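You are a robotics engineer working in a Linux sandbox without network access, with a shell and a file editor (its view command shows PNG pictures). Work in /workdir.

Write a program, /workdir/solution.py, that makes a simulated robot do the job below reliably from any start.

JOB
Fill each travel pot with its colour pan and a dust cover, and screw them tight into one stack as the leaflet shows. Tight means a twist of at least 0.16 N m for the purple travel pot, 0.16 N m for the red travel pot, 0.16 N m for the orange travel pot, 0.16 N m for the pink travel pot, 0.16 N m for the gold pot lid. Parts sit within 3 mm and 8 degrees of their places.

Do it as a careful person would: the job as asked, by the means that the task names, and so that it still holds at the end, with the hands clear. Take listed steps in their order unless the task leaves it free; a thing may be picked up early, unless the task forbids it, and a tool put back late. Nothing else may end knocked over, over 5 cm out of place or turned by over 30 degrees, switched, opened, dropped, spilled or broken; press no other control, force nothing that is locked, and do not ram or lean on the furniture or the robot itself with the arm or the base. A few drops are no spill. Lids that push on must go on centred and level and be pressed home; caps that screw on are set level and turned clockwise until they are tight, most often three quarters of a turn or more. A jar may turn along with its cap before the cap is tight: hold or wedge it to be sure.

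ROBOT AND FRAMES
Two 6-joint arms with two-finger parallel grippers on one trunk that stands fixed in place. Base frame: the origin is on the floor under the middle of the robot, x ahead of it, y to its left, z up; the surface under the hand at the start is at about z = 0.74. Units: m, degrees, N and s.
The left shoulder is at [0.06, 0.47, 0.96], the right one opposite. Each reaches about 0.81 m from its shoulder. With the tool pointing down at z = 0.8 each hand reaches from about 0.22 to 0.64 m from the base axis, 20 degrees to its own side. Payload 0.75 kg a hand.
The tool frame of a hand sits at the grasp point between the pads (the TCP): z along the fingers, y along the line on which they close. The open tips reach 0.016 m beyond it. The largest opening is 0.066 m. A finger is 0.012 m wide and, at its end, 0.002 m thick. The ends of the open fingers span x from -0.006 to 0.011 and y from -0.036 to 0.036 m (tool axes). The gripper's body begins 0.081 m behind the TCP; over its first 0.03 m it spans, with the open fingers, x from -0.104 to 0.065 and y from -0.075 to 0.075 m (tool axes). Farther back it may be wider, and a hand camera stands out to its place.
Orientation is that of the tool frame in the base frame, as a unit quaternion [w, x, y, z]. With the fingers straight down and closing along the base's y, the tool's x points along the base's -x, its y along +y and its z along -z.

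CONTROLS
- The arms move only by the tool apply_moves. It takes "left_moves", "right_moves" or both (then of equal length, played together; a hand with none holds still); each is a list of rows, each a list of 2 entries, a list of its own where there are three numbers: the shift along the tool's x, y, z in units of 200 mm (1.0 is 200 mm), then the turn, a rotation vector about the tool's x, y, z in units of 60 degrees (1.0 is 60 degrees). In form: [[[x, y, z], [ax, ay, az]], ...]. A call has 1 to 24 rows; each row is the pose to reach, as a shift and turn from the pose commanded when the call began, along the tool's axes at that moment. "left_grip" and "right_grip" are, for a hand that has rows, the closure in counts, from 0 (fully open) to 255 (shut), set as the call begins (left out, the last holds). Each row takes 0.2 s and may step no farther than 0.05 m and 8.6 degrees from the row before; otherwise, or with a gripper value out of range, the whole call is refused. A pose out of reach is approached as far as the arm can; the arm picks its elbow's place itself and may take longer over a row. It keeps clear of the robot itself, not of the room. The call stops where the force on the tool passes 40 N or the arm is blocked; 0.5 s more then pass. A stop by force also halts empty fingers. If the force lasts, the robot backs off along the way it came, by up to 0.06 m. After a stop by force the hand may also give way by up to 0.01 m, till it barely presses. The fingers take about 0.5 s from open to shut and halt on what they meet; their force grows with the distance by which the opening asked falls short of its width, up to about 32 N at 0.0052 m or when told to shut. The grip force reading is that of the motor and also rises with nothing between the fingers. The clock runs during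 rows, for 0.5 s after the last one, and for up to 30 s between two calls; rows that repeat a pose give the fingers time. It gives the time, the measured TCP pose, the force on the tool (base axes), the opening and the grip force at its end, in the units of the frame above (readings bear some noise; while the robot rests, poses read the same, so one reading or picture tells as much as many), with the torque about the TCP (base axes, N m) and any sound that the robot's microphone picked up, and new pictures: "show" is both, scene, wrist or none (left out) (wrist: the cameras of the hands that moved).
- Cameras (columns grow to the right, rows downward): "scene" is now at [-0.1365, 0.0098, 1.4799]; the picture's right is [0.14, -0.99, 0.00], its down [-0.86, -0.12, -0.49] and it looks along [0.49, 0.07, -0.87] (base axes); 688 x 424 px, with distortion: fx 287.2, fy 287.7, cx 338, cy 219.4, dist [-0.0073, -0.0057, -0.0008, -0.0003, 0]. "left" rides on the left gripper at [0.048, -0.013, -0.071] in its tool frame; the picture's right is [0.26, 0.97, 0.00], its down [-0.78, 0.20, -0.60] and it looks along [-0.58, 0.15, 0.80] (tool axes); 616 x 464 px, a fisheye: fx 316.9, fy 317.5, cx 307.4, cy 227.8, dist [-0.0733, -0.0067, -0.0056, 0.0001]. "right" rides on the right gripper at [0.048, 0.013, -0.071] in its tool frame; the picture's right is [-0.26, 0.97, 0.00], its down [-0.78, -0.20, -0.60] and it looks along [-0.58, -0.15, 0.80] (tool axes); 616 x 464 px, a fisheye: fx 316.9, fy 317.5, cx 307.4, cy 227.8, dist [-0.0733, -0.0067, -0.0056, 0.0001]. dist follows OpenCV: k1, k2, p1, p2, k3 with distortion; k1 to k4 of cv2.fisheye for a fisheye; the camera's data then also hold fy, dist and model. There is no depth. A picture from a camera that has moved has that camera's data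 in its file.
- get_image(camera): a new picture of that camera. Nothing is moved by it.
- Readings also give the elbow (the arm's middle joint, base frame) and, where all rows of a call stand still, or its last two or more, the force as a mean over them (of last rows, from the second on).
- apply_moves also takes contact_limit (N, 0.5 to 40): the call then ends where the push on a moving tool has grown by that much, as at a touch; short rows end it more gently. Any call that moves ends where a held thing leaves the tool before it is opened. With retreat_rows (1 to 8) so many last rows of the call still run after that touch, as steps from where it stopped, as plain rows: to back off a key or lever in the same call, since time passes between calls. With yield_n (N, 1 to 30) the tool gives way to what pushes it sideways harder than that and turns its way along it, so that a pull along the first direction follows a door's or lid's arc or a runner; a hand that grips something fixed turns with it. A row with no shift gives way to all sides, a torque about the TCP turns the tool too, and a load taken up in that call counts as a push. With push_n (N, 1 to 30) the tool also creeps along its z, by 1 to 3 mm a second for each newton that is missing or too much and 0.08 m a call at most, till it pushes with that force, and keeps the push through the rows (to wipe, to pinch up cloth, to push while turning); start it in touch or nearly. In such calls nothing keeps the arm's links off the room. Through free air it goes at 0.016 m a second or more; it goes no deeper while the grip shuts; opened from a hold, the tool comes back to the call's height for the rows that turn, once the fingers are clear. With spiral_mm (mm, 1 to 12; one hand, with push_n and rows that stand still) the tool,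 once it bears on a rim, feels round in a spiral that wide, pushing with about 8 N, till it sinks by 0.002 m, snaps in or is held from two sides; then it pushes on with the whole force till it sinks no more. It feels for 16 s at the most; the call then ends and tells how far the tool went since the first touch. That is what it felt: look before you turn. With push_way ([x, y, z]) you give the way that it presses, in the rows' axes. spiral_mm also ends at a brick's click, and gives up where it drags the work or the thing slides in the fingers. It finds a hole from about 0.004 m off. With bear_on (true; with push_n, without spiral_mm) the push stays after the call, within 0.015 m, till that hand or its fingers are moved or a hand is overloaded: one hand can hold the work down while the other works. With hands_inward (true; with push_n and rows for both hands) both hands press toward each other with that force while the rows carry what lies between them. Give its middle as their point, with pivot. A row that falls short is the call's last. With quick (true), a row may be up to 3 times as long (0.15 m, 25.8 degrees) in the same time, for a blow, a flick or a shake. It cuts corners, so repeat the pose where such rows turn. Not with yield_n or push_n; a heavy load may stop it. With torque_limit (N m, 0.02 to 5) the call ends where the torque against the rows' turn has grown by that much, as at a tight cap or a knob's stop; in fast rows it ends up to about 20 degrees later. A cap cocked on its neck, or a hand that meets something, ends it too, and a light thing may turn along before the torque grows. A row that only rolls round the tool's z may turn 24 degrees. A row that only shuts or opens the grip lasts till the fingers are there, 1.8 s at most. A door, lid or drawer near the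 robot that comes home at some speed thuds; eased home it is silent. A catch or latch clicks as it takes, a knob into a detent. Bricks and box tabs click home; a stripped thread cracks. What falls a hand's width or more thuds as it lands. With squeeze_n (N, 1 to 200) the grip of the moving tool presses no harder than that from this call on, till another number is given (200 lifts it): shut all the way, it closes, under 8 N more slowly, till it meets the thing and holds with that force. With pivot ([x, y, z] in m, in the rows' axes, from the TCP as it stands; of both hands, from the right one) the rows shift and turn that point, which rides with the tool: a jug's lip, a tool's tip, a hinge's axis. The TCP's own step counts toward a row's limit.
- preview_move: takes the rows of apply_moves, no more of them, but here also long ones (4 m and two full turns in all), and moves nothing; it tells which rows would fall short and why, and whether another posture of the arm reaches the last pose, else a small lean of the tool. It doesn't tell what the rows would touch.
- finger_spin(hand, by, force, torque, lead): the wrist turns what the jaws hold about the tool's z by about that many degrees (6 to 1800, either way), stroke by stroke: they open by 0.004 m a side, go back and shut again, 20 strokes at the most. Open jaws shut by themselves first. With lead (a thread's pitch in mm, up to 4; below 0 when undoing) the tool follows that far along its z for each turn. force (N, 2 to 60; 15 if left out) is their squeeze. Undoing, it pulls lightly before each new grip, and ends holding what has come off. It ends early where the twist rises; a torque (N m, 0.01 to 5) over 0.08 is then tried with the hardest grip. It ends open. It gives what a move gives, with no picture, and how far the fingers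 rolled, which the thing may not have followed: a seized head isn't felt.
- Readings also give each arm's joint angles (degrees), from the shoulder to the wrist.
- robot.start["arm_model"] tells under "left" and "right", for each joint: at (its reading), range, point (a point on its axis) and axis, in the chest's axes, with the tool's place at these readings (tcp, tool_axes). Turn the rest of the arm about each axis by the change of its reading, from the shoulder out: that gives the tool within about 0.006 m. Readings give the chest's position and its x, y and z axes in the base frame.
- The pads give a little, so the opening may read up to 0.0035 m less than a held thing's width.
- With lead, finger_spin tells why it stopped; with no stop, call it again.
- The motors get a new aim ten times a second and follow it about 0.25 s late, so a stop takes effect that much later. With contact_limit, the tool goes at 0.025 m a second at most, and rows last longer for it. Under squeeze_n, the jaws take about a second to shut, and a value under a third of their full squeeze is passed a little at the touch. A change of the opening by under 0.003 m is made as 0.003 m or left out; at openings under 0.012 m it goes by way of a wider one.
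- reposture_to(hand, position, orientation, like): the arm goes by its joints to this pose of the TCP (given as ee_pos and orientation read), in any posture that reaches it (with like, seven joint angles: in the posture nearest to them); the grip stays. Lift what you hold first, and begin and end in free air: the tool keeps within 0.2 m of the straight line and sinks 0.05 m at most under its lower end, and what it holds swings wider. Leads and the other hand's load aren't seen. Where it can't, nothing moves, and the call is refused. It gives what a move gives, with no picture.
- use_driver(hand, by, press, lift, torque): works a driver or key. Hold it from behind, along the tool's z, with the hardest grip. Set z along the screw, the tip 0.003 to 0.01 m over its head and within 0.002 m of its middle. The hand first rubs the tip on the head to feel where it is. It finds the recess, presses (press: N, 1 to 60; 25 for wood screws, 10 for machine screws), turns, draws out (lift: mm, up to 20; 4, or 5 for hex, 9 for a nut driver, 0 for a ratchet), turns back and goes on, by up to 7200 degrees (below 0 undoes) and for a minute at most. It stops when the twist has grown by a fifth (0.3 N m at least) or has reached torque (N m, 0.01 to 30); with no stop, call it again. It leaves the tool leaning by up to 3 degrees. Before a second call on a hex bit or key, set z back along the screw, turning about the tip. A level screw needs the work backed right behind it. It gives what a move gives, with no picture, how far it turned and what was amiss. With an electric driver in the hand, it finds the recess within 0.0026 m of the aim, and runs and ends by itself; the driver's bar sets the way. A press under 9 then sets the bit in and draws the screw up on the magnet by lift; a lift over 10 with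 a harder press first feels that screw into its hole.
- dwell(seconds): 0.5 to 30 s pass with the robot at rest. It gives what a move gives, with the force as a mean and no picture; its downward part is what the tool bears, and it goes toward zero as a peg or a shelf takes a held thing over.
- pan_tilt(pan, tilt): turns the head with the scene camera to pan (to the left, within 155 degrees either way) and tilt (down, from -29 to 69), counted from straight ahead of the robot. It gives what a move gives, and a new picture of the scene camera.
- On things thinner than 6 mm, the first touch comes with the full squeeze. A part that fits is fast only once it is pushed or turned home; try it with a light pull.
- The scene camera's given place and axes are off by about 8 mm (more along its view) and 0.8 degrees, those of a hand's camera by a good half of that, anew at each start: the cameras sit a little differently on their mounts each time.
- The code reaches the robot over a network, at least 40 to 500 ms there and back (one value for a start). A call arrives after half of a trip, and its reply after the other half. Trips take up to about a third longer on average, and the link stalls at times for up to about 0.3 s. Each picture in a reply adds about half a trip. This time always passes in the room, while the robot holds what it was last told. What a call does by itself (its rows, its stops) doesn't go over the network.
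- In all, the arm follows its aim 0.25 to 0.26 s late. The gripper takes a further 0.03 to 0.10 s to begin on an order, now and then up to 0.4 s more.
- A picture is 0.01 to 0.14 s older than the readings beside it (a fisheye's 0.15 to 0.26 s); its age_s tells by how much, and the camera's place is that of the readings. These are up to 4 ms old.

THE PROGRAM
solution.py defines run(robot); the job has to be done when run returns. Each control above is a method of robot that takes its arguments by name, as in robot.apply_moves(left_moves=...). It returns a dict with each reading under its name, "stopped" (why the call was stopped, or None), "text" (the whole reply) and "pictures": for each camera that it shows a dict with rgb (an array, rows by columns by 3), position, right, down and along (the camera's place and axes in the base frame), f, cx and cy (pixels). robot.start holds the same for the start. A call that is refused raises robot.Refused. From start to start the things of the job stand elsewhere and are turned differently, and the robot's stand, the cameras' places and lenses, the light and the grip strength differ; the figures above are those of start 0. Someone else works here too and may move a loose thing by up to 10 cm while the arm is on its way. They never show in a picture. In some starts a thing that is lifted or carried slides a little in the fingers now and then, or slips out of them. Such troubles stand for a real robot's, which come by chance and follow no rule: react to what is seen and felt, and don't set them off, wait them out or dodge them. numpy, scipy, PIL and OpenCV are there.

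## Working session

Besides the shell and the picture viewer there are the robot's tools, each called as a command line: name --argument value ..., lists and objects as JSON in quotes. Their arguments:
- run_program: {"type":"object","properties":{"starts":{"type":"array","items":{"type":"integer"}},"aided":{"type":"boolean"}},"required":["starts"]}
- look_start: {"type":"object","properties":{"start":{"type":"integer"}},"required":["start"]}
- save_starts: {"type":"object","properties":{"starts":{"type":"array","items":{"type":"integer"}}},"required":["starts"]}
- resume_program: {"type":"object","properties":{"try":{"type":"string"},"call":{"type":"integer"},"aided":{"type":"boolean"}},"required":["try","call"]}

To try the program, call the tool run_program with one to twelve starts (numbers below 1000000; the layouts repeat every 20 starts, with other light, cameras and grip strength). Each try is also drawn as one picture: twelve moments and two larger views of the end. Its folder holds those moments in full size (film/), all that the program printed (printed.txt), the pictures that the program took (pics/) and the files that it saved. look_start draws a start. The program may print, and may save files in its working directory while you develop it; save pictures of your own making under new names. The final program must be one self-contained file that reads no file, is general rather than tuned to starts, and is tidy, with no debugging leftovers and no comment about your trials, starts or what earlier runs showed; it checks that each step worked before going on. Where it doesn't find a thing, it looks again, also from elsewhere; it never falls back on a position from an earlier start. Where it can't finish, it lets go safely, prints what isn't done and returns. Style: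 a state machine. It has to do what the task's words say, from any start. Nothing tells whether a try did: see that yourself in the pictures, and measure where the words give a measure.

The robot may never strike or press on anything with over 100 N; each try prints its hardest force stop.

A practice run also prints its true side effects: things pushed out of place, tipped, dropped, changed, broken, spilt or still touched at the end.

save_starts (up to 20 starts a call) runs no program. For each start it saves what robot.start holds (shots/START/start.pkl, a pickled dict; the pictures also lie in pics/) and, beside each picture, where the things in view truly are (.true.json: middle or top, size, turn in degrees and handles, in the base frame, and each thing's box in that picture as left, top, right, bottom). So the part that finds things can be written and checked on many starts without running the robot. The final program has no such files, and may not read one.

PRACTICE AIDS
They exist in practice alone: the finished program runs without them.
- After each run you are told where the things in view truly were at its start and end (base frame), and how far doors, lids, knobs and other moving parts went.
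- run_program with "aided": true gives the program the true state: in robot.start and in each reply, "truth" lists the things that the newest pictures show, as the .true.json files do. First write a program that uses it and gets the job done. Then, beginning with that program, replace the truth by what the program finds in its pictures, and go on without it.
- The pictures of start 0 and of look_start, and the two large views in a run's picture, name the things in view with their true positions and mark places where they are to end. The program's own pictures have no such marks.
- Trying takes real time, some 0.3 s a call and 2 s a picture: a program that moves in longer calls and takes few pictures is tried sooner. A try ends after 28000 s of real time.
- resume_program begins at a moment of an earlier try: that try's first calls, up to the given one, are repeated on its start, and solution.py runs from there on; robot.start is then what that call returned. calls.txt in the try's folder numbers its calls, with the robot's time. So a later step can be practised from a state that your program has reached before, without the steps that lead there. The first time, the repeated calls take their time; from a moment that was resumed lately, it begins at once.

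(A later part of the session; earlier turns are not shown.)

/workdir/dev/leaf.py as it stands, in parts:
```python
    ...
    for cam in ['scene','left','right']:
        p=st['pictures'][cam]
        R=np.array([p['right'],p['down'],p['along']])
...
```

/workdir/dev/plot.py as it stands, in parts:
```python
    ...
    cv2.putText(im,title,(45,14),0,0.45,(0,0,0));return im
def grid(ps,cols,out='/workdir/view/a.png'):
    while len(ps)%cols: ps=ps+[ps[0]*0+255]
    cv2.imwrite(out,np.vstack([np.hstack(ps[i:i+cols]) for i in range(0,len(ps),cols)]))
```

run_program --starts '[1,2,3,4,7,10,11,14,15,19]' --aided true

```text
start 1: the program ran to its end; ended at 112 s after 41 calls; force stops 0; side effects: none; picture: runs/009_start1/film.png
truly, at the start (base frame, m): black balm pot middle [0.333, -0.113, 0.756], turned 122.0 degrees; purple colour pan middle [0.607, 0.036, 0.745], turned -15.0 degrees; dust cover middle [0.66, -0.095, 0.745], turned 35.0 degrees; red colour pan middle [0.345, 0.083, 0.745], turned -162.0 degrees; dust cover middle [0.568, -0.051, 0.745], turned -90.0 degrees; orange colour pan middle [0.552, -0.131, 0.745], turned -5.0 degrees; dust cover middle [0.376, -0.342, 0.745], turned -83.0 degrees; pink colour pan middle [0.454, -0.28, 0.745], turned 142.0 degrees; dust cover middle [0.344, -0.257, 0.745], turned 16.0 degrees; purple travel pot middle [0.475, -0.154, 0.756], turned -106.0 degrees; red travel pot middle [0.359, 0.001, 0.756], turned 175.0 degrees; orange travel pot middle [0.63, -0.19, 0.756], turned -85.0 degrees; pink travel pot middle [0.447, 0.068, 0.756], turned 173.0 degrees; gold pot lid middle [0.449, -0.073, 0.746], turned -124.0 degrees; micellar water bottle middle [0.378, -0.47, 0.791],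 turned -90.0 degrees; white bottle cap middle [0.448, -0.47, 0.749], turned -90.0 degrees
truly, at the end (base frame, m): black balm pot middle [0.333, -0.113, 0.756], turned 122.0 degrees; purple colour pan middle [0.607, 0.036, 0.745], turned -15.0 degrees; dust cover middle [0.66, -0.095, 0.745], turned 35.0 degrees; red colour pan middle [0.345, 0.083, 0.745], turned -162.0 degrees; dust cover middle [0.568, -0.051, 0.745], turned -90.0 degrees; orange colour pan middle [0.552, -0.131, 0.745], turned -5.0 degrees; dust cover middle [0.376, -0.342, 0.745], turned -83.0 degrees; pink colour pan middle [0.454, -0.28, 0.745], turned 142.0 degrees; dust cover middle [0.344, -0.257, 0.745], turned 16.0 degrees; purple travel pot middle [0.475, -0.154, 0.756], turned -106.0 degrees; red travel pot middle [0.359, 0.001, 0.756], turned 175.0 degrees; orange travel pot middle [0.63, -0.19, 0.756], turned -85.0 degrees; pink travel pot middle [0.447, 0.068, 0.756], turned 173.0 degrees; gold pot lid middle [0.449, -0.073, 0.746], turned -124.0 degrees; micellar water bottle middle [0.378, -0.47, 0.791], turned -90.0 degrees; white bottle cap middle [0.448, -0.47, 0.749], turned -90.0 degrees
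right 64 0.049 0.0
right 128 0.033 0.1
right 192 0.016 0.0
right 255 0.0 18.7
right 0 0.0656 0.0
left 64 0.049 0.1
left 128 0.033 0.1
left 192 0.016 0.0
left 255 0.0 18.7
left 0 0.0658 0.1

start 2: the program ran to its end; ended at 126 s after 41 calls; force stops 0; side effects: none; picture: runs/009_start2/film.png
truly, at the start (base frame, m): black balm pot middle [0.527, -0.206, 0.756], turned 162.0 degrees; purple colour pan middle [0.48, 0.055, 0.745], turned 74.0 degrees; dust cover middle [0.416, 0.056, 0.745], turned 34.0 degrees; red colour pan middle [0.304, 0.079, 0.745], turned 124.0 degrees; dust cover middle [0.571, -0.033, 0.745], turned -93.0 degrees; orange colour pan middle [0.363, -0.187, 0.745], turned 141.0 degrees; dust cover middle [0.364, -0.264, 0.745], turned -1.0 degrees; pink colour pan middle [0.48, -0.081, 0.745], turned 73.0 degrees; dust cover middle [0.486, -0.012, 0.745], turned 145.0 degrees; purple travel pot middle [0.346, -0.089, 0.756], turned -2.0 degrees; red travel pot middle [0.471, 0.219, 0.756], turned -118.0 degrees; orange travel pot middle [0.569, 0.17, 0.756], turned -58.0 degrees; pink travel pot middle [0.371, 0.207, 0.756], turned 70.0 degrees; gold pot lid middle [0.462, 0.132, 0.746], turned -130.0 degrees; micellar water bottle middle [0.328, -0.32, 0.791], turned -90.0 degrees; white bottle cap middle [0.398, -0.32, 0.749], turned -90.0 degrees
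truly, at the end (base frame, m): black balm pot middle [0.527, -0.206, 0.756], turned 162.0 degrees; purple colour pan middle [0.48, 0.055, 0.745], turned 74.0 degrees; dust cover middle [0.416, 0.056, 0.745], turned 34.0 degrees; red colour pan middle [0.304, 0.079, 0.745], turned 124.0 degrees; dust cover middle [0.571, -0.033, 0.745], turned -93.0 degrees; orange colour pan middle [0.363, -0.187, 0.745], turned 141.0 degrees; dust cover middle [0.364, -0.264, 0.745], turned -1.0 degrees; pink colour pan middle [0.48, -0.081, 0.745], turned 73.0 degrees; dust cover middle [0.486, -0.012, 0.745], turned 145.0 degrees; purple travel pot middle [0.346, -0.089, 0.756], turned -2.0 degrees; red travel pot middle [0.471, 0.219, 0.756], turned -118.0 degrees; orange travel pot middle [0.569, 0.17, 0.756], turned -58.0 degrees; pink travel pot middle [0.371, 0.207, 0.756], turned 70.0 degrees; gold pot lid middle [0.462, 0.132, 0.746], turned -130.0 degrees; micellar water bottle middle [0.328, -0.32, 0.791], turned -90.0 degrees; white bottle cap middle [0.398, -0.32, 0.749], turned -90.0 degrees
right 64 0.049 0.0
right 128 0.033 0.1
right 192 0.016 0.1
right 255 0.0 25.6
right 0 0.0659 0.1
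left 64 0.049 0.2
left 128 0.033 0.1
left 192 0.016 0.1
left 255 0.0 25.8
left 0 0.0655 0.0

start 3: the program ran to its end; ended at 124 s after 41 calls; force stops 0; side effects: none; picture: runs/009_start3/film.png
truly, at the start (base frame, m): black balm pot middle [0.492, -0.104, 0.756], turned -143.0 degrees; purple colour pan middle [0.606, -0.157, 0.745], turned 73.0 degrees; dust cover middle [0.58, -0.336, 0.745], turned -105.0 degrees; red colour pan middle [0.506, -0.354, 0.745], turned -25.0 degrees; dust cover middle [0.392, -0.396, 0.745], turned 26.0 degrees; orange colour pan middle [0.505, -0.204, 0.745], turned -151.0 degrees; dust cover middle [0.404, 0.02, 0.745], turned 11.0 degrees; pink colour pan middle [0.317, -0.165, 0.745], turned -23.0 degrees; dust cover middle [0.481, -0.286, 0.745], turned 149.0 degrees; purple travel pot middle [0.397, -0.133, 0.756], turned 12.0 degrees; red travel pot middle [0.588, -0.022, 0.756], turned 122.0 degrees; orange travel pot middle [0.376, 0.09, 0.756], turned -80.0 degrees; pink travel pot middle [0.336, -0.019, 0.756], turned -1.0 degrees; gold pot lid middle [0.553, 0.062, 0.746], turned 9.0 degrees; micellar water bottle middle [0.378, -0.47, 0.791], turned -90.0 degrees; white bottle cap middle [0.448, -0.47, 0.749], turned -90.0 degrees
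truly, at the end (base frame, m): black balm pot middle [0.492, -0.104, 0.756], turned -143.0 degrees; purple colour pan middle [0.606, -0.157, 0.745], turned 73.0 degrees; dust cover middle [0.58, -0.336, 0.745], turned -105.0 degrees; red colour pan middle [0.506, -0.354, 0.745], turned -25.0 degrees; dust cover middle [0.392, -0.396, 0.745], turned 26.0 degrees; orange colour pan middle [0.505, -0.204, 0.745], turned -151.0 degrees; dust cover middle [0.404, 0.02, 0.745], turned 11.0 degrees; pink colour pan middle [0.317, -0.165, 0.745], turned -23.0 degrees; dust cover middle [0.481, -0.286, 0.745], turned 149.0 degrees; purple travel pot middle [0.397, -0.133, 0.756], turned 12.0 degrees; red travel pot middle [0.588, -0.022, 0.756], turned 122.0 degrees; orange travel pot middle [0.376, 0.09, 0.756], turned -80.0 degrees; pink travel pot middle [0.336, -0.019, 0.756], turned -1.0 degrees; gold pot lid middle [0.553, 0.062, 0.746], turned 9.0 degrees; micellar water bottle middle [0.378, -0.47, 0.791], turned -90.0 degrees; white bottle cap middle [0.448, -0.47, 0.749], turned -90.0 degrees
right 64 0.0491 0.0
right 128 0.0331 0.1
right 192 0.016 0.0
right 255 0.0 23.5
right 0 0.0659 0.1
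left 64 0.0491 0.1
left 128 0.0331 0.1
left 192 0.016 0.1
left 255 0.0 23.0
left 0 0.0659 0.1

start 4: the program ran to its end; ended at 111 s after 41 calls; force stops 0; side effects: none; picture: runs/009_start4/film.png
truly, at the start (base frame, m): black balm pot middle [0.491, -0.159, 0.756], turned 6.0 degrees; purple colour pan middle [0.356, -0.276, 0.745], turned 111.0 degrees; dust cover middle [0.471, -0.064, 0.745], turned -139.0 degrees; red colour pan middle [0.342, 0.077, 0.745], turned 115.0 degrees; dust cover middle [0.371, -0.071, 0.745], turned 166.0 degrees; orange colour pan middle [0.4, 0.166, 0.745], turned 105.0 degrees; dust cover middle [0.561, -0.126, 0.745], turned 149.0 degrees; pink colour pan middle [0.304, -0.149, 0.745], turned -99.0 degrees; dust cover middle [0.376, -0.175, 0.745], turned 67.0 degrees; purple travel pot middle [0.319, 0.189, 0.756], turned 2.0 degrees; red travel pot middle [0.471, 0.089, 0.756], turned -134.0 degrees; orange travel pot middle [0.579, 0.012, 0.756], turned 72.0 degrees; pink travel pot middle [0.583, 0.133, 0.756], turned 144.0 degrees; gold pot lid middle [0.504, 0.184, 0.746], turned -8.0 degrees; micellar water bottle middle [0.328, -0.37, 0.791], turned -90.0 degrees; white bottle cap middle [0.398, -0.37, 0.749], turned -90.0 degrees
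truly, at the end (base frame, m): black balm pot middle [0.491, -0.159, 0.756], turned 6.0 degrees; purple colour pan middle [0.356, -0.276, 0.745], turned 111.0 degrees; dust cover middle [0.471, -0.064, 0.745], turned -139.0 degrees; red colour pan middle [0.342, 0.077, 0.745], turned 115.0 degrees; dust cover middle [0.371, -0.071, 0.745], turned 166.0 degrees; orange colour pan middle [0.4, 0.166, 0.745], turned 105.0 degrees; dust cover middle [0.561, -0.126, 0.745], turned 149.0 degrees; pink colour pan middle [0.304, -0.149, 0.745], turned -99.0 degrees; dust cover middle [0.376, -0.175, 0.745], turned 67.0 degrees; purple travel pot middle [0.319, 0.189, 0.756], turned 2.0 degrees; red travel pot middle [0.471, 0.089, 0.756], turned -134.0 degrees; orange travel pot middle [0.579, 0.012, 0.756], turned 72.0 degrees; pink travel pot middle [0.583, 0.133, 0.756], turned 144.0 degrees; gold pot lid middle [0.504, 0.184, 0.746], turned -8.0 degrees; micellar water bottle middle [0.328, -0.37, 0.791], turned -90.0 degrees; white bottle cap middle [0.398, -0.37, 0.749], turned -90.0 degrees
right 64 0.0488 0.0
right 128 0.033 0.1
right 192 0.0158 0.2
right 255 0.0 25.4
right 0 0.066 0.1
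left 64 0.0488 0.0
left 128 0.033 0.0
left 192 0.0158 0.1
left 255 0.0 26.3
left 0 0.0657 0.1

start 7: the program ran to its end; ended at 120 s after 41 calls; force stops 0; side effects: none; picture: runs/009_start7/film.png
truly, at the start (base frame, m): black balm pot middle [0.56, -0.201, 0.756], turned 18.0 degrees; purple colour pan middle [0.32, -0.055, 0.745], turned 93.0 degrees; dust cover middle [0.43, -0.078, 0.745], turned 81.0 degrees; red colour pan middle [0.304, -0.137, 0.745], turned 69.0 degrees; dust cover middle [0.372, 0.045, 0.745], turned 9.0 degrees; orange colour pan middle [0.401, -0.196, 0.745], turned 131.0 degrees; dust cover middle [0.312, -0.297, 0.745], turned -166.0 degrees; pink colour pan middle [0.567, -0.076, 0.745], turned 133.0 degrees; dust cover middle [0.468, -0.174, 0.745], turned -36.0 degrees; purple travel pot middle [0.416, 0.123, 0.756], turned -9.0 degrees; red travel pot middle [0.539, 0.134, 0.756], turned 8.0 degrees; orange travel pot middle [0.581, 0.06, 0.756], turned -103.0 degrees; pink travel pot middle [0.294, 0.087, 0.756], turned 130.0 degrees; gold pot lid middle [0.45, 0.022, 0.746], turned -82.0 degrees; cotton pad jar middle [0.478, -0.415, 0.773], turned -90.0 degrees; micellar water bottle middle [0.328, -0.42, 0.791], turned -90.0 degrees
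truly, at the end (base frame, m): black balm pot middle [0.56, -0.201, 0.756], turned 18.0 degrees; purple colour pan middle [0.32, -0.055, 0.745], turned 93.0 degrees; dust cover middle [0.43, -0.078, 0.745], turned 81.0 degrees; red colour pan middle [0.304, -0.137, 0.745], turned 69.0 degrees; dust cover middle [0.372, 0.045, 0.745], turned 9.0 degrees; orange colour pan middle [0.401, -0.196, 0.745], turned 131.0 degrees; dust cover middle [0.312, -0.297, 0.745], turned -166.0 degrees; pink colour pan middle [0.567, -0.076, 0.745], turned 133.0 degrees; dust cover middle [0.468, -0.174, 0.745], turned -36.0 degrees; purple travel pot middle [0.416, 0.123, 0.756], turned -9.0 degrees; red travel pot middle [0.539, 0.134, 0.756], turned 8.0 degrees; orange travel pot middle [0.581, 0.06, 0.756], turned -103.0 degrees; pink travel pot middle [0.294, 0.087, 0.756], turned 130.0 degrees; gold pot lid middle [0.45, 0.022, 0.746], turned -82.0 degrees; micellar water bottle middle [0.328, -0.42, 0.791], turned -90.0 degrees; white bottle cap middle [0.398, -0.42, 0.749], turned -90.0 degrees
right 64 0.0489 0.0
right 128 0.033 0.1
right 192 0.0161 0.0
right 255 0.0 23.3
right 0 0.0658 0.1
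left 64 0.0489 0.0
left 128 0.033 0.0
left 192 0.0161 0.1
left 255 0.0 23.3
left 0 0.066 0.0

start 10: the program ran to its end; ended at 125 s after 41 calls; force stops 0; side effects: none; picture: runs/009_start10/film.png
truly, at the start (base frame, m): black balm pot middle [0.459, 0.011, 0.756], turned -76.0 degrees; purple colour pan middle [0.555, 0.027, 0.745], turned 1.0 degrees; dust cover middle [0.516, -0.316, 0.745], turned 55.0 degrees; red colour pan middle [0.543, -0.055, 0.745], turned -125.0 degrees; dust cover middle [0.317, -0.257, 0.745], turned -105.0 degrees; orange colour pan middle [0.545, -0.135, 0.745], turned -149.0 degrees; dust cover middle [0.307, -0.054, 0.745], turned -28.0 degrees; pink colour pan middle [0.501, -0.197, 0.745], turned -77.0 degrees; dust cover middle [0.408, -0.067, 0.745], turned -131.0 degrees; purple travel pot middle [0.339, 0.122, 0.756], turned 132.0 degrees; red travel pot middle [0.472, 0.184, 0.756], turned 100.0 degrees; orange travel pot middle [0.401, -0.178, 0.756], turned 66.0 degrees; pink travel pot middle [0.629, 0.167, 0.756], turned 180.0 degrees; gold pot lid middle [0.309, -0.16, 0.746], turned -50.0 degrees; toss basket middle [0.508, 0.435, 0.768], turned -90.0 degrees; micellar water bottle middle [0.328, -0.42, 0.791], turned -90.0 degrees
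truly, at the end (base frame, m): black balm pot middle [0.459, 0.011, 0.756], turned -76.0 degrees; purple colour pan middle [0.555, 0.027, 0.745], turned 1.0 degrees; dust cover middle [0.516, -0.316, 0.745], turned 55.0 degrees; red colour pan middle [0.543, -0.055, 0.745], turned -125.0 degrees; dust cover middle [0.317, -0.257, 0.745], turned -105.0 degrees; orange colour pan middle [0.545, -0.135, 0.745], turned -149.0 degrees; dust cover middle [0.307, -0.054, 0.745], turned -28.0 degrees; pink colour pan middle [0.501, -0.197, 0.745], turned -77.0 degrees; dust cover middle [0.408, -0.067, 0.745], turned -131.0 degrees; purple travel pot middle [0.339, 0.122, 0.756], turned 132.0 degrees; red travel pot middle [0.472, 0.184, 0.756], turned 100.0 degrees; orange travel pot middle [0.401, -0.178, 0.756], turned 66.0 degrees; pink travel pot middle [0.629, 0.167, 0.756], turned 180.0 degrees; gold pot lid middle [0.309, -0.16, 0.746], turned -50.0 degrees; micellar water bottle middle [0.328, -0.42, 0.791], turned -90.0 degrees; white bottle cap middle [0.398, -0.42, 0.749], turned -90.0 degrees
right 64 0.049 0.0
right 128 0.0331 0.0
right 192 0.016 0.0
right 255 0.0 25.6
right 0 0.0655 0.2
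left 64 0.049 0.1
left 128 0.0331 0.0
left 192 0.016 0.0
left 255 0.0 25.7
left 0 0.0659 0.1

start 11: the program ran to its end; ended at 111 s after 41 calls; force stops 0; side effects: none; picture: runs/009_start11/film.png
truly, at the start (base frame, m): black balm pot middle [0.611, -0.08, 0.756], turned 53.0 degrees; purple colour pan middle [0.447, -0.147, 0.745], turned -80.0 degrees; dust cover middle [0.595, 0.043, 0.745], turned 125.0 degrees; red colour pan middle [0.489, 0.054, 0.745], turned -95.0 degrees; dust cover middle [0.454, -0.214, 0.745], turned -136.0 degrees; orange colour pan middle [0.334, -0.081, 0.745], turned 141.0 degrees; dust cover middle [0.589, -0.186, 0.745], turned 27.0 degrees; pink colour pan middle [0.352, -0.273, 0.745], turned 73.0 degrees; dust cover middle [0.559, -0.268, 0.745], turned -178.0 degrees; purple travel pot middle [0.477, -0.301, 0.756], turned -169.0 degrees; red travel pot middle [0.393, 0.031, 0.756], turned -12.0 degrees; orange travel pot middle [0.477, -0.029, 0.756], turned -83.0 degrees; pink travel pot middle [0.373, 0.14, 0.756], turned -65.0 degrees; gold pot lid middle [0.472, 0.128, 0.746], turned 81.0 degrees; micellar water bottle middle [0.378, -0.42, 0.791], turned -90.0 degrees; white bottle cap middle [0.448, -0.42, 0.749], turned -90.0 degrees
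truly, at the end (base frame, m): black balm pot middle [0.611, -0.08, 0.756], turned 53.0 degrees; purple colour pan middle [0.447, -0.147, 0.745], turned -80.0 degrees; dust cover middle [0.595, 0.043, 0.745], turned 125.0 degrees; red colour pan middle [0.489, 0.054, 0.745], turned -95.0 degrees; dust cover middle [0.454, -0.214, 0.745], turned -136.0 degrees; orange colour pan middle [0.334, -0.081, 0.745], turned 141.0 degrees; dust cover middle [0.589, -0.186, 0.745], turned 27.0 degrees; pink colour pan middle [0.352, -0.273, 0.745], turned 73.0 degrees; dust cover middle [0.559, -0.268, 0.745], turned -178.0 degrees; purple travel pot middle [0.477, -0.301, 0.756], turned -169.0 degrees; red travel pot middle [0.393, 0.031, 0.756], turned -12.0 degrees; orange travel pot middle [0.477, -0.029, 0.756], turned -83.0 degrees; pink travel pot middle [0.373, 0.14, 0.756], turned -65.0 degrees; gold pot lid middle [0.472, 0.128, 0.746], turned 81.0 degrees; micellar water bottle middle [0.378, -0.42, 0.791], turned -90.0 degrees; white bottle cap middle [0.448, -0.42, 0.749], turned -90.0 degrees
right 64 0.049 0.1
right 128 0.0331 0.1
right 192 0.0159 0.0
right 255 0.0 25.5
right 0 0.0661 0.0
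left 64 0.049 0.1
left 128 0.0331 0.0
left 192 0.0159 0.0
left 255 0.0 25.5
left 0 0.0661 0.1

start 14: the program ran to its end; ended at 110 s after 41 calls; force stops 0; side effects: none; picture: runs/009_start14/film.png
truly, at the start (base frame, m): black balm pot middle [0.508, -0.052, 0.756], turned -179.0 degrees; purple colour pan middle [0.446, -0.124, 0.745], turned 118.0 degrees; dust cover middle [0.348, -0.264, 0.745], turned -99.0 degrees; red colour pan middle [0.592, -0.276, 0.745], turned -48.0 degrees; dust cover middle [0.617, -0.11, 0.745], turned -67.0 degrees; orange colour pan middle [0.474, -0.261, 0.745], turned -175.0 degrees; dust cover middle [0.486, 0.023, 0.745], turned 169.0 degrees; pink colour pan middle [0.413, -0.063, 0.745], turned -80.0 degrees; dust cover middle [0.391, 0.027, 0.745], turned -55.0 degrees; purple travel pot middle [0.543, -0.167, 0.756], turned 76.0 degrees; red travel pot middle [0.61, 0.086, 0.756], turned -77.0 degrees; orange travel pot middle [0.513, 0.133, 0.756], turned -46.0 degrees; pink travel pot middle [0.375, 0.111, 0.756], turned -66.0 degrees; gold pot lid middle [0.6, 0.01, 0.746], turned 6.0 degrees; micellar water bottle middle [0.378, -0.42, 0.791], turned -90.0 degrees; white bottle cap middle [0.448, -0.42, 0.749], turned -90.0 degrees
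truly, at the end (base frame, m): black balm pot middle [0.508, -0.052, 0.756], turned -179.0 degrees; purple colour pan middle [0.446, -0.124, 0.745], turned 118.0 degrees; dust cover middle [0.348, -0.264, 0.745], turned -99.0 degrees; red colour pan middle [0.592, -0.276, 0.745], turned -48.0 degrees; dust cover middle [0.617, -0.11, 0.745], turned -67.0 degrees; orange colour pan middle [0.474, -0.261, 0.745], turned -175.0 degrees; dust cover middle [0.486, 0.023, 0.745], turned 169.0 degrees; pink colour pan middle [0.413, -0.063, 0.745], turned -80.0 degrees; dust cover middle [0.391, 0.027, 0.745], turned -55.0 degrees; purple travel pot middle [0.543, -0.167, 0.756], turned 76.0 degrees; red travel pot middle [0.61, 0.086, 0.756], turned -77.0 degrees; orange travel pot middle [0.513, 0.133, 0.756], turned -46.0 degrees; pink travel pot middle [0.375, 0.111, 0.756], turned -66.0 degrees; gold pot lid middle [0.6, 0.01, 0.746], turned 6.0 degrees; micellar water bottle middle [0.378, -0.42, 0.791], turned -90.0 degrees; white bottle cap middle [0.448, -0.42, 0.749], turned -90.0 degrees
right 64 0.049 0.1
right 128 0.033 0.1
right 192 0.016 0.1
right 255 0.0 18.2
right 0 0.0659 0.0
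left 64 0.049 0.0
left 128 0.033 0.0
left 192 0.016 0.0
left 255 0.0 18.9
left 0 0.0659 0.1

start 15: the program ran to its end; ended at 111 s after 41 calls; force stops 0; side effects: none; picture: runs/009_start15/film.png
truly, at the start (base frame, m): black balm pot middle [0.503, -0.09, 0.756], turned 146.0 degrees; purple colour pan middle [0.587, -0.074, 0.745], turned -172.0 degrees; dust cover middle [0.457, -0.188, 0.745], turned 161.0 degrees; red colour pan middle [0.409, -0.047, 0.745], turned -2.0 degrees; dust cover middle [0.546, -0.21, 0.745], turned 127.0 degrees; orange colour pan middle [0.408, -0.311, 0.745], turned -87.0 degrees; dust cover middle [0.405, 0.084, 0.745], turned -2.0 degrees; pink colour pan middle [0.314, -0.296, 0.745], turned -168.0 degrees; dust cover middle [0.312, -0.194, 0.745], turned 133.0 degrees; purple travel pot middle [0.34, 0.064, 0.756], turned -102.0 degrees; red travel pot middle [0.298, 0.146, 0.756], turned -131.0 degrees; orange travel pot middle [0.481, 0.139, 0.756], turned -95.0 degrees; pink travel pot middle [0.485, 0.031, 0.756], turned 61.0 degrees; gold pot lid middle [0.29, -0.029, 0.746], turned 16.0 degrees; micellar water bottle middle [0.328, -0.42, 0.791], turned -90.0 degrees; white bottle cap middle [0.398, -0.42, 0.749], turned -90.0 degrees
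truly, at the end (base frame, m): black balm pot middle [0.503, -0.09, 0.756], turned 146.0 degrees; purple colour pan middle [0.587, -0.074, 0.745], turned -172.0 degrees; dust cover middle [0.457, -0.188, 0.745], turned 161.0 degrees; red colour pan middle [0.409, -0.047, 0.745], turned -2.0 degrees; dust cover middle [0.546, -0.21, 0.745], turned 127.0 degrees; orange colour pan middle [0.408, -0.311, 0.745], turned -87.0 degrees; dust cover middle [0.405, 0.084, 0.745], turned -2.0 degrees; pink colour pan middle [0.314, -0.296, 0.745], turned -168.0 degrees; dust cover middle [0.312, -0.194, 0.745], turned 133.0 degrees; purple travel pot middle [0.34, 0.064, 0.756], turned -102.0 degrees; red travel pot middle [0.298, 0.146, 0.756], turned -131.0 degrees; orange travel pot middle [0.481, 0.139, 0.756], turned -95.0 degrees; pink travel pot middle [0.485, 0.031, 0.756], turned 61.0 degrees; gold pot lid middle [0.29, -0.029, 0.746], turned 16.0 degrees; micellar water bottle middle [0.328, -0.42, 0.791], turned -90.0 degrees; white bottle cap middle [0.398, -0.42, 0.749], turned -90.0 degrees
right 64 0.049 0.1
right 128 0.033 0.1
right 192 0.016 0.1
right 255 0.0 22.8
right 0 0.066 0.0
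left 64 0.049 0.0
left 128 0.033 0.0
left 192 0.016 0.0
left 255 0.0 22.9
left 0 0.066 0.0

start 19: the program ran to its end; ended at 118 s after 41 calls; force stops 0; side effects: none; picture: runs/009_start19/film.png
truly, at the start (base frame, m): black balm pot middle [0.385, -0.016, 0.756], turned -95.0 degrees; purple colour pan middle [0.321, 0.055, 0.745], turned 16.0 degrees; dust cover middle [0.635, -0.059, 0.745], turned 176.0 degrees; red colour pan middle [0.402, -0.121, 0.745], turned 168.0 degrees; dust cover middle [0.561, -0.124, 0.745], turned -171.0 degrees; orange colour pan middle [0.489, -0.151, 0.745], turned 76.0 degrees; dust cover middle [0.488, -0.282, 0.745], turned 161.0 degrees; pink colour pan middle [0.51, 0.029, 0.745], turned 168.0 degrees; dust cover middle [0.407, -0.233, 0.745], turned -45.0 degrees; purple travel pot middle [0.586, 0.036, 0.756], turned 0.0 degrees; red travel pot middle [0.351, 0.156, 0.756], turned -41.0 degrees; orange travel pot middle [0.628, 0.12, 0.756], turned 37.0 degrees; pink travel pot middle [0.536, 0.155, 0.756], turned 37.0 degrees; gold pot lid middle [0.415, 0.064, 0.746], turned 34.0 degrees; micellar water bottle middle [0.378, -0.37, 0.791], turned -90.0 degrees; white bottle cap middle [0.448, -0.37, 0.749], turned -90.0 degrees
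truly, at the end (base frame, m): black balm pot middle [0.385, -0.016, 0.756], turned -95.0 degrees; purple colour pan middle [0.321, 0.055, 0.745], turned 16.0 degrees; dust cover middle [0.635, -0.059, 0.745], turned 176.0 degrees; red colour pan middle [0.402, -0.121, 0.745], turned 168.0 degrees; dust cover middle [0.561, -0.124, 0.745], turned -171.0 degrees; orange colour pan middle [0.489, -0.151, 0.745], turned 76.0 degrees; dust cover middle [0.488, -0.282, 0.745], turned 161.0 degrees; pink colour pan middle [0.51, 0.029, 0.745], turned 168.0 degrees; dust cover middle [0.407, -0.233, 0.745], turned -45.0 degrees; purple travel pot middle [0.586, 0.036, 0.756], turned 0.0 degrees; red travel pot middle [0.351, 0.156, 0.756], turned -41.0 degrees; orange travel pot middle [0.628, 0.12, 0.756], turned 37.0 degrees; pink travel pot middle [0.536, 0.155, 0.756], turned 37.0 degrees; gold pot lid middle [0.415, 0.064, 0.746], turned 34.0 degrees; micellar water bottle middle [0.378, -0.37, 0.791], turned -90.0 degrees; white bottle cap middle [0.448, -0.37, 0.749], turned -90.0 degrees
right 64 0.0489 0.1
right 128 0.033 0.1
right 192 0.016 0.1
right 255 0.0 25.6
right 0 0.0657 0.0
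left 64 0.0489 0.1
left 128 0.033 0.1
left 192 0.016 0.0
left 255 0.0 25.7
left 0 0.0659 0.0
```

```bash
cd /workdir; python3 - <<'E'
import pickle,sys,numpy as np
sys.path.insert(0,'dev')
from cam import *
L=pickle.load(open('runs/009_start3/log.pkl','rb'))
F=[r['pictures']['right']['rgb'] for t,r,c in L if t=='finger' and 'right' in r['pictures']]
ims=[]
for k in (4,1):
    im=(255*(F[k][:,:,::-1]/255.)**0.6).astype(np.uint8)
    im=cv2.resize(im,None,fx=2,fy=2,interpolation=cv2.INTER_CUBIC)
    for x in range(0,616,50): cv2.putText(im,str(x),(2*x,215),0,0.45,(0,0,255));cv2.line(im,(2*x,218),(2*x,228),(0,0,255))
    for y in range(100,464,50): cv2.putText(im,str(y),(0,2*y),0,0.45,(0,0,255));cv2.line(im,(30,2*y),(40,2*y),(0,0,255))
    ims.append(im[200:])
cv2.imwrite('view/a.png',np.vstack(ims))
E
```

```text
(no output)
```

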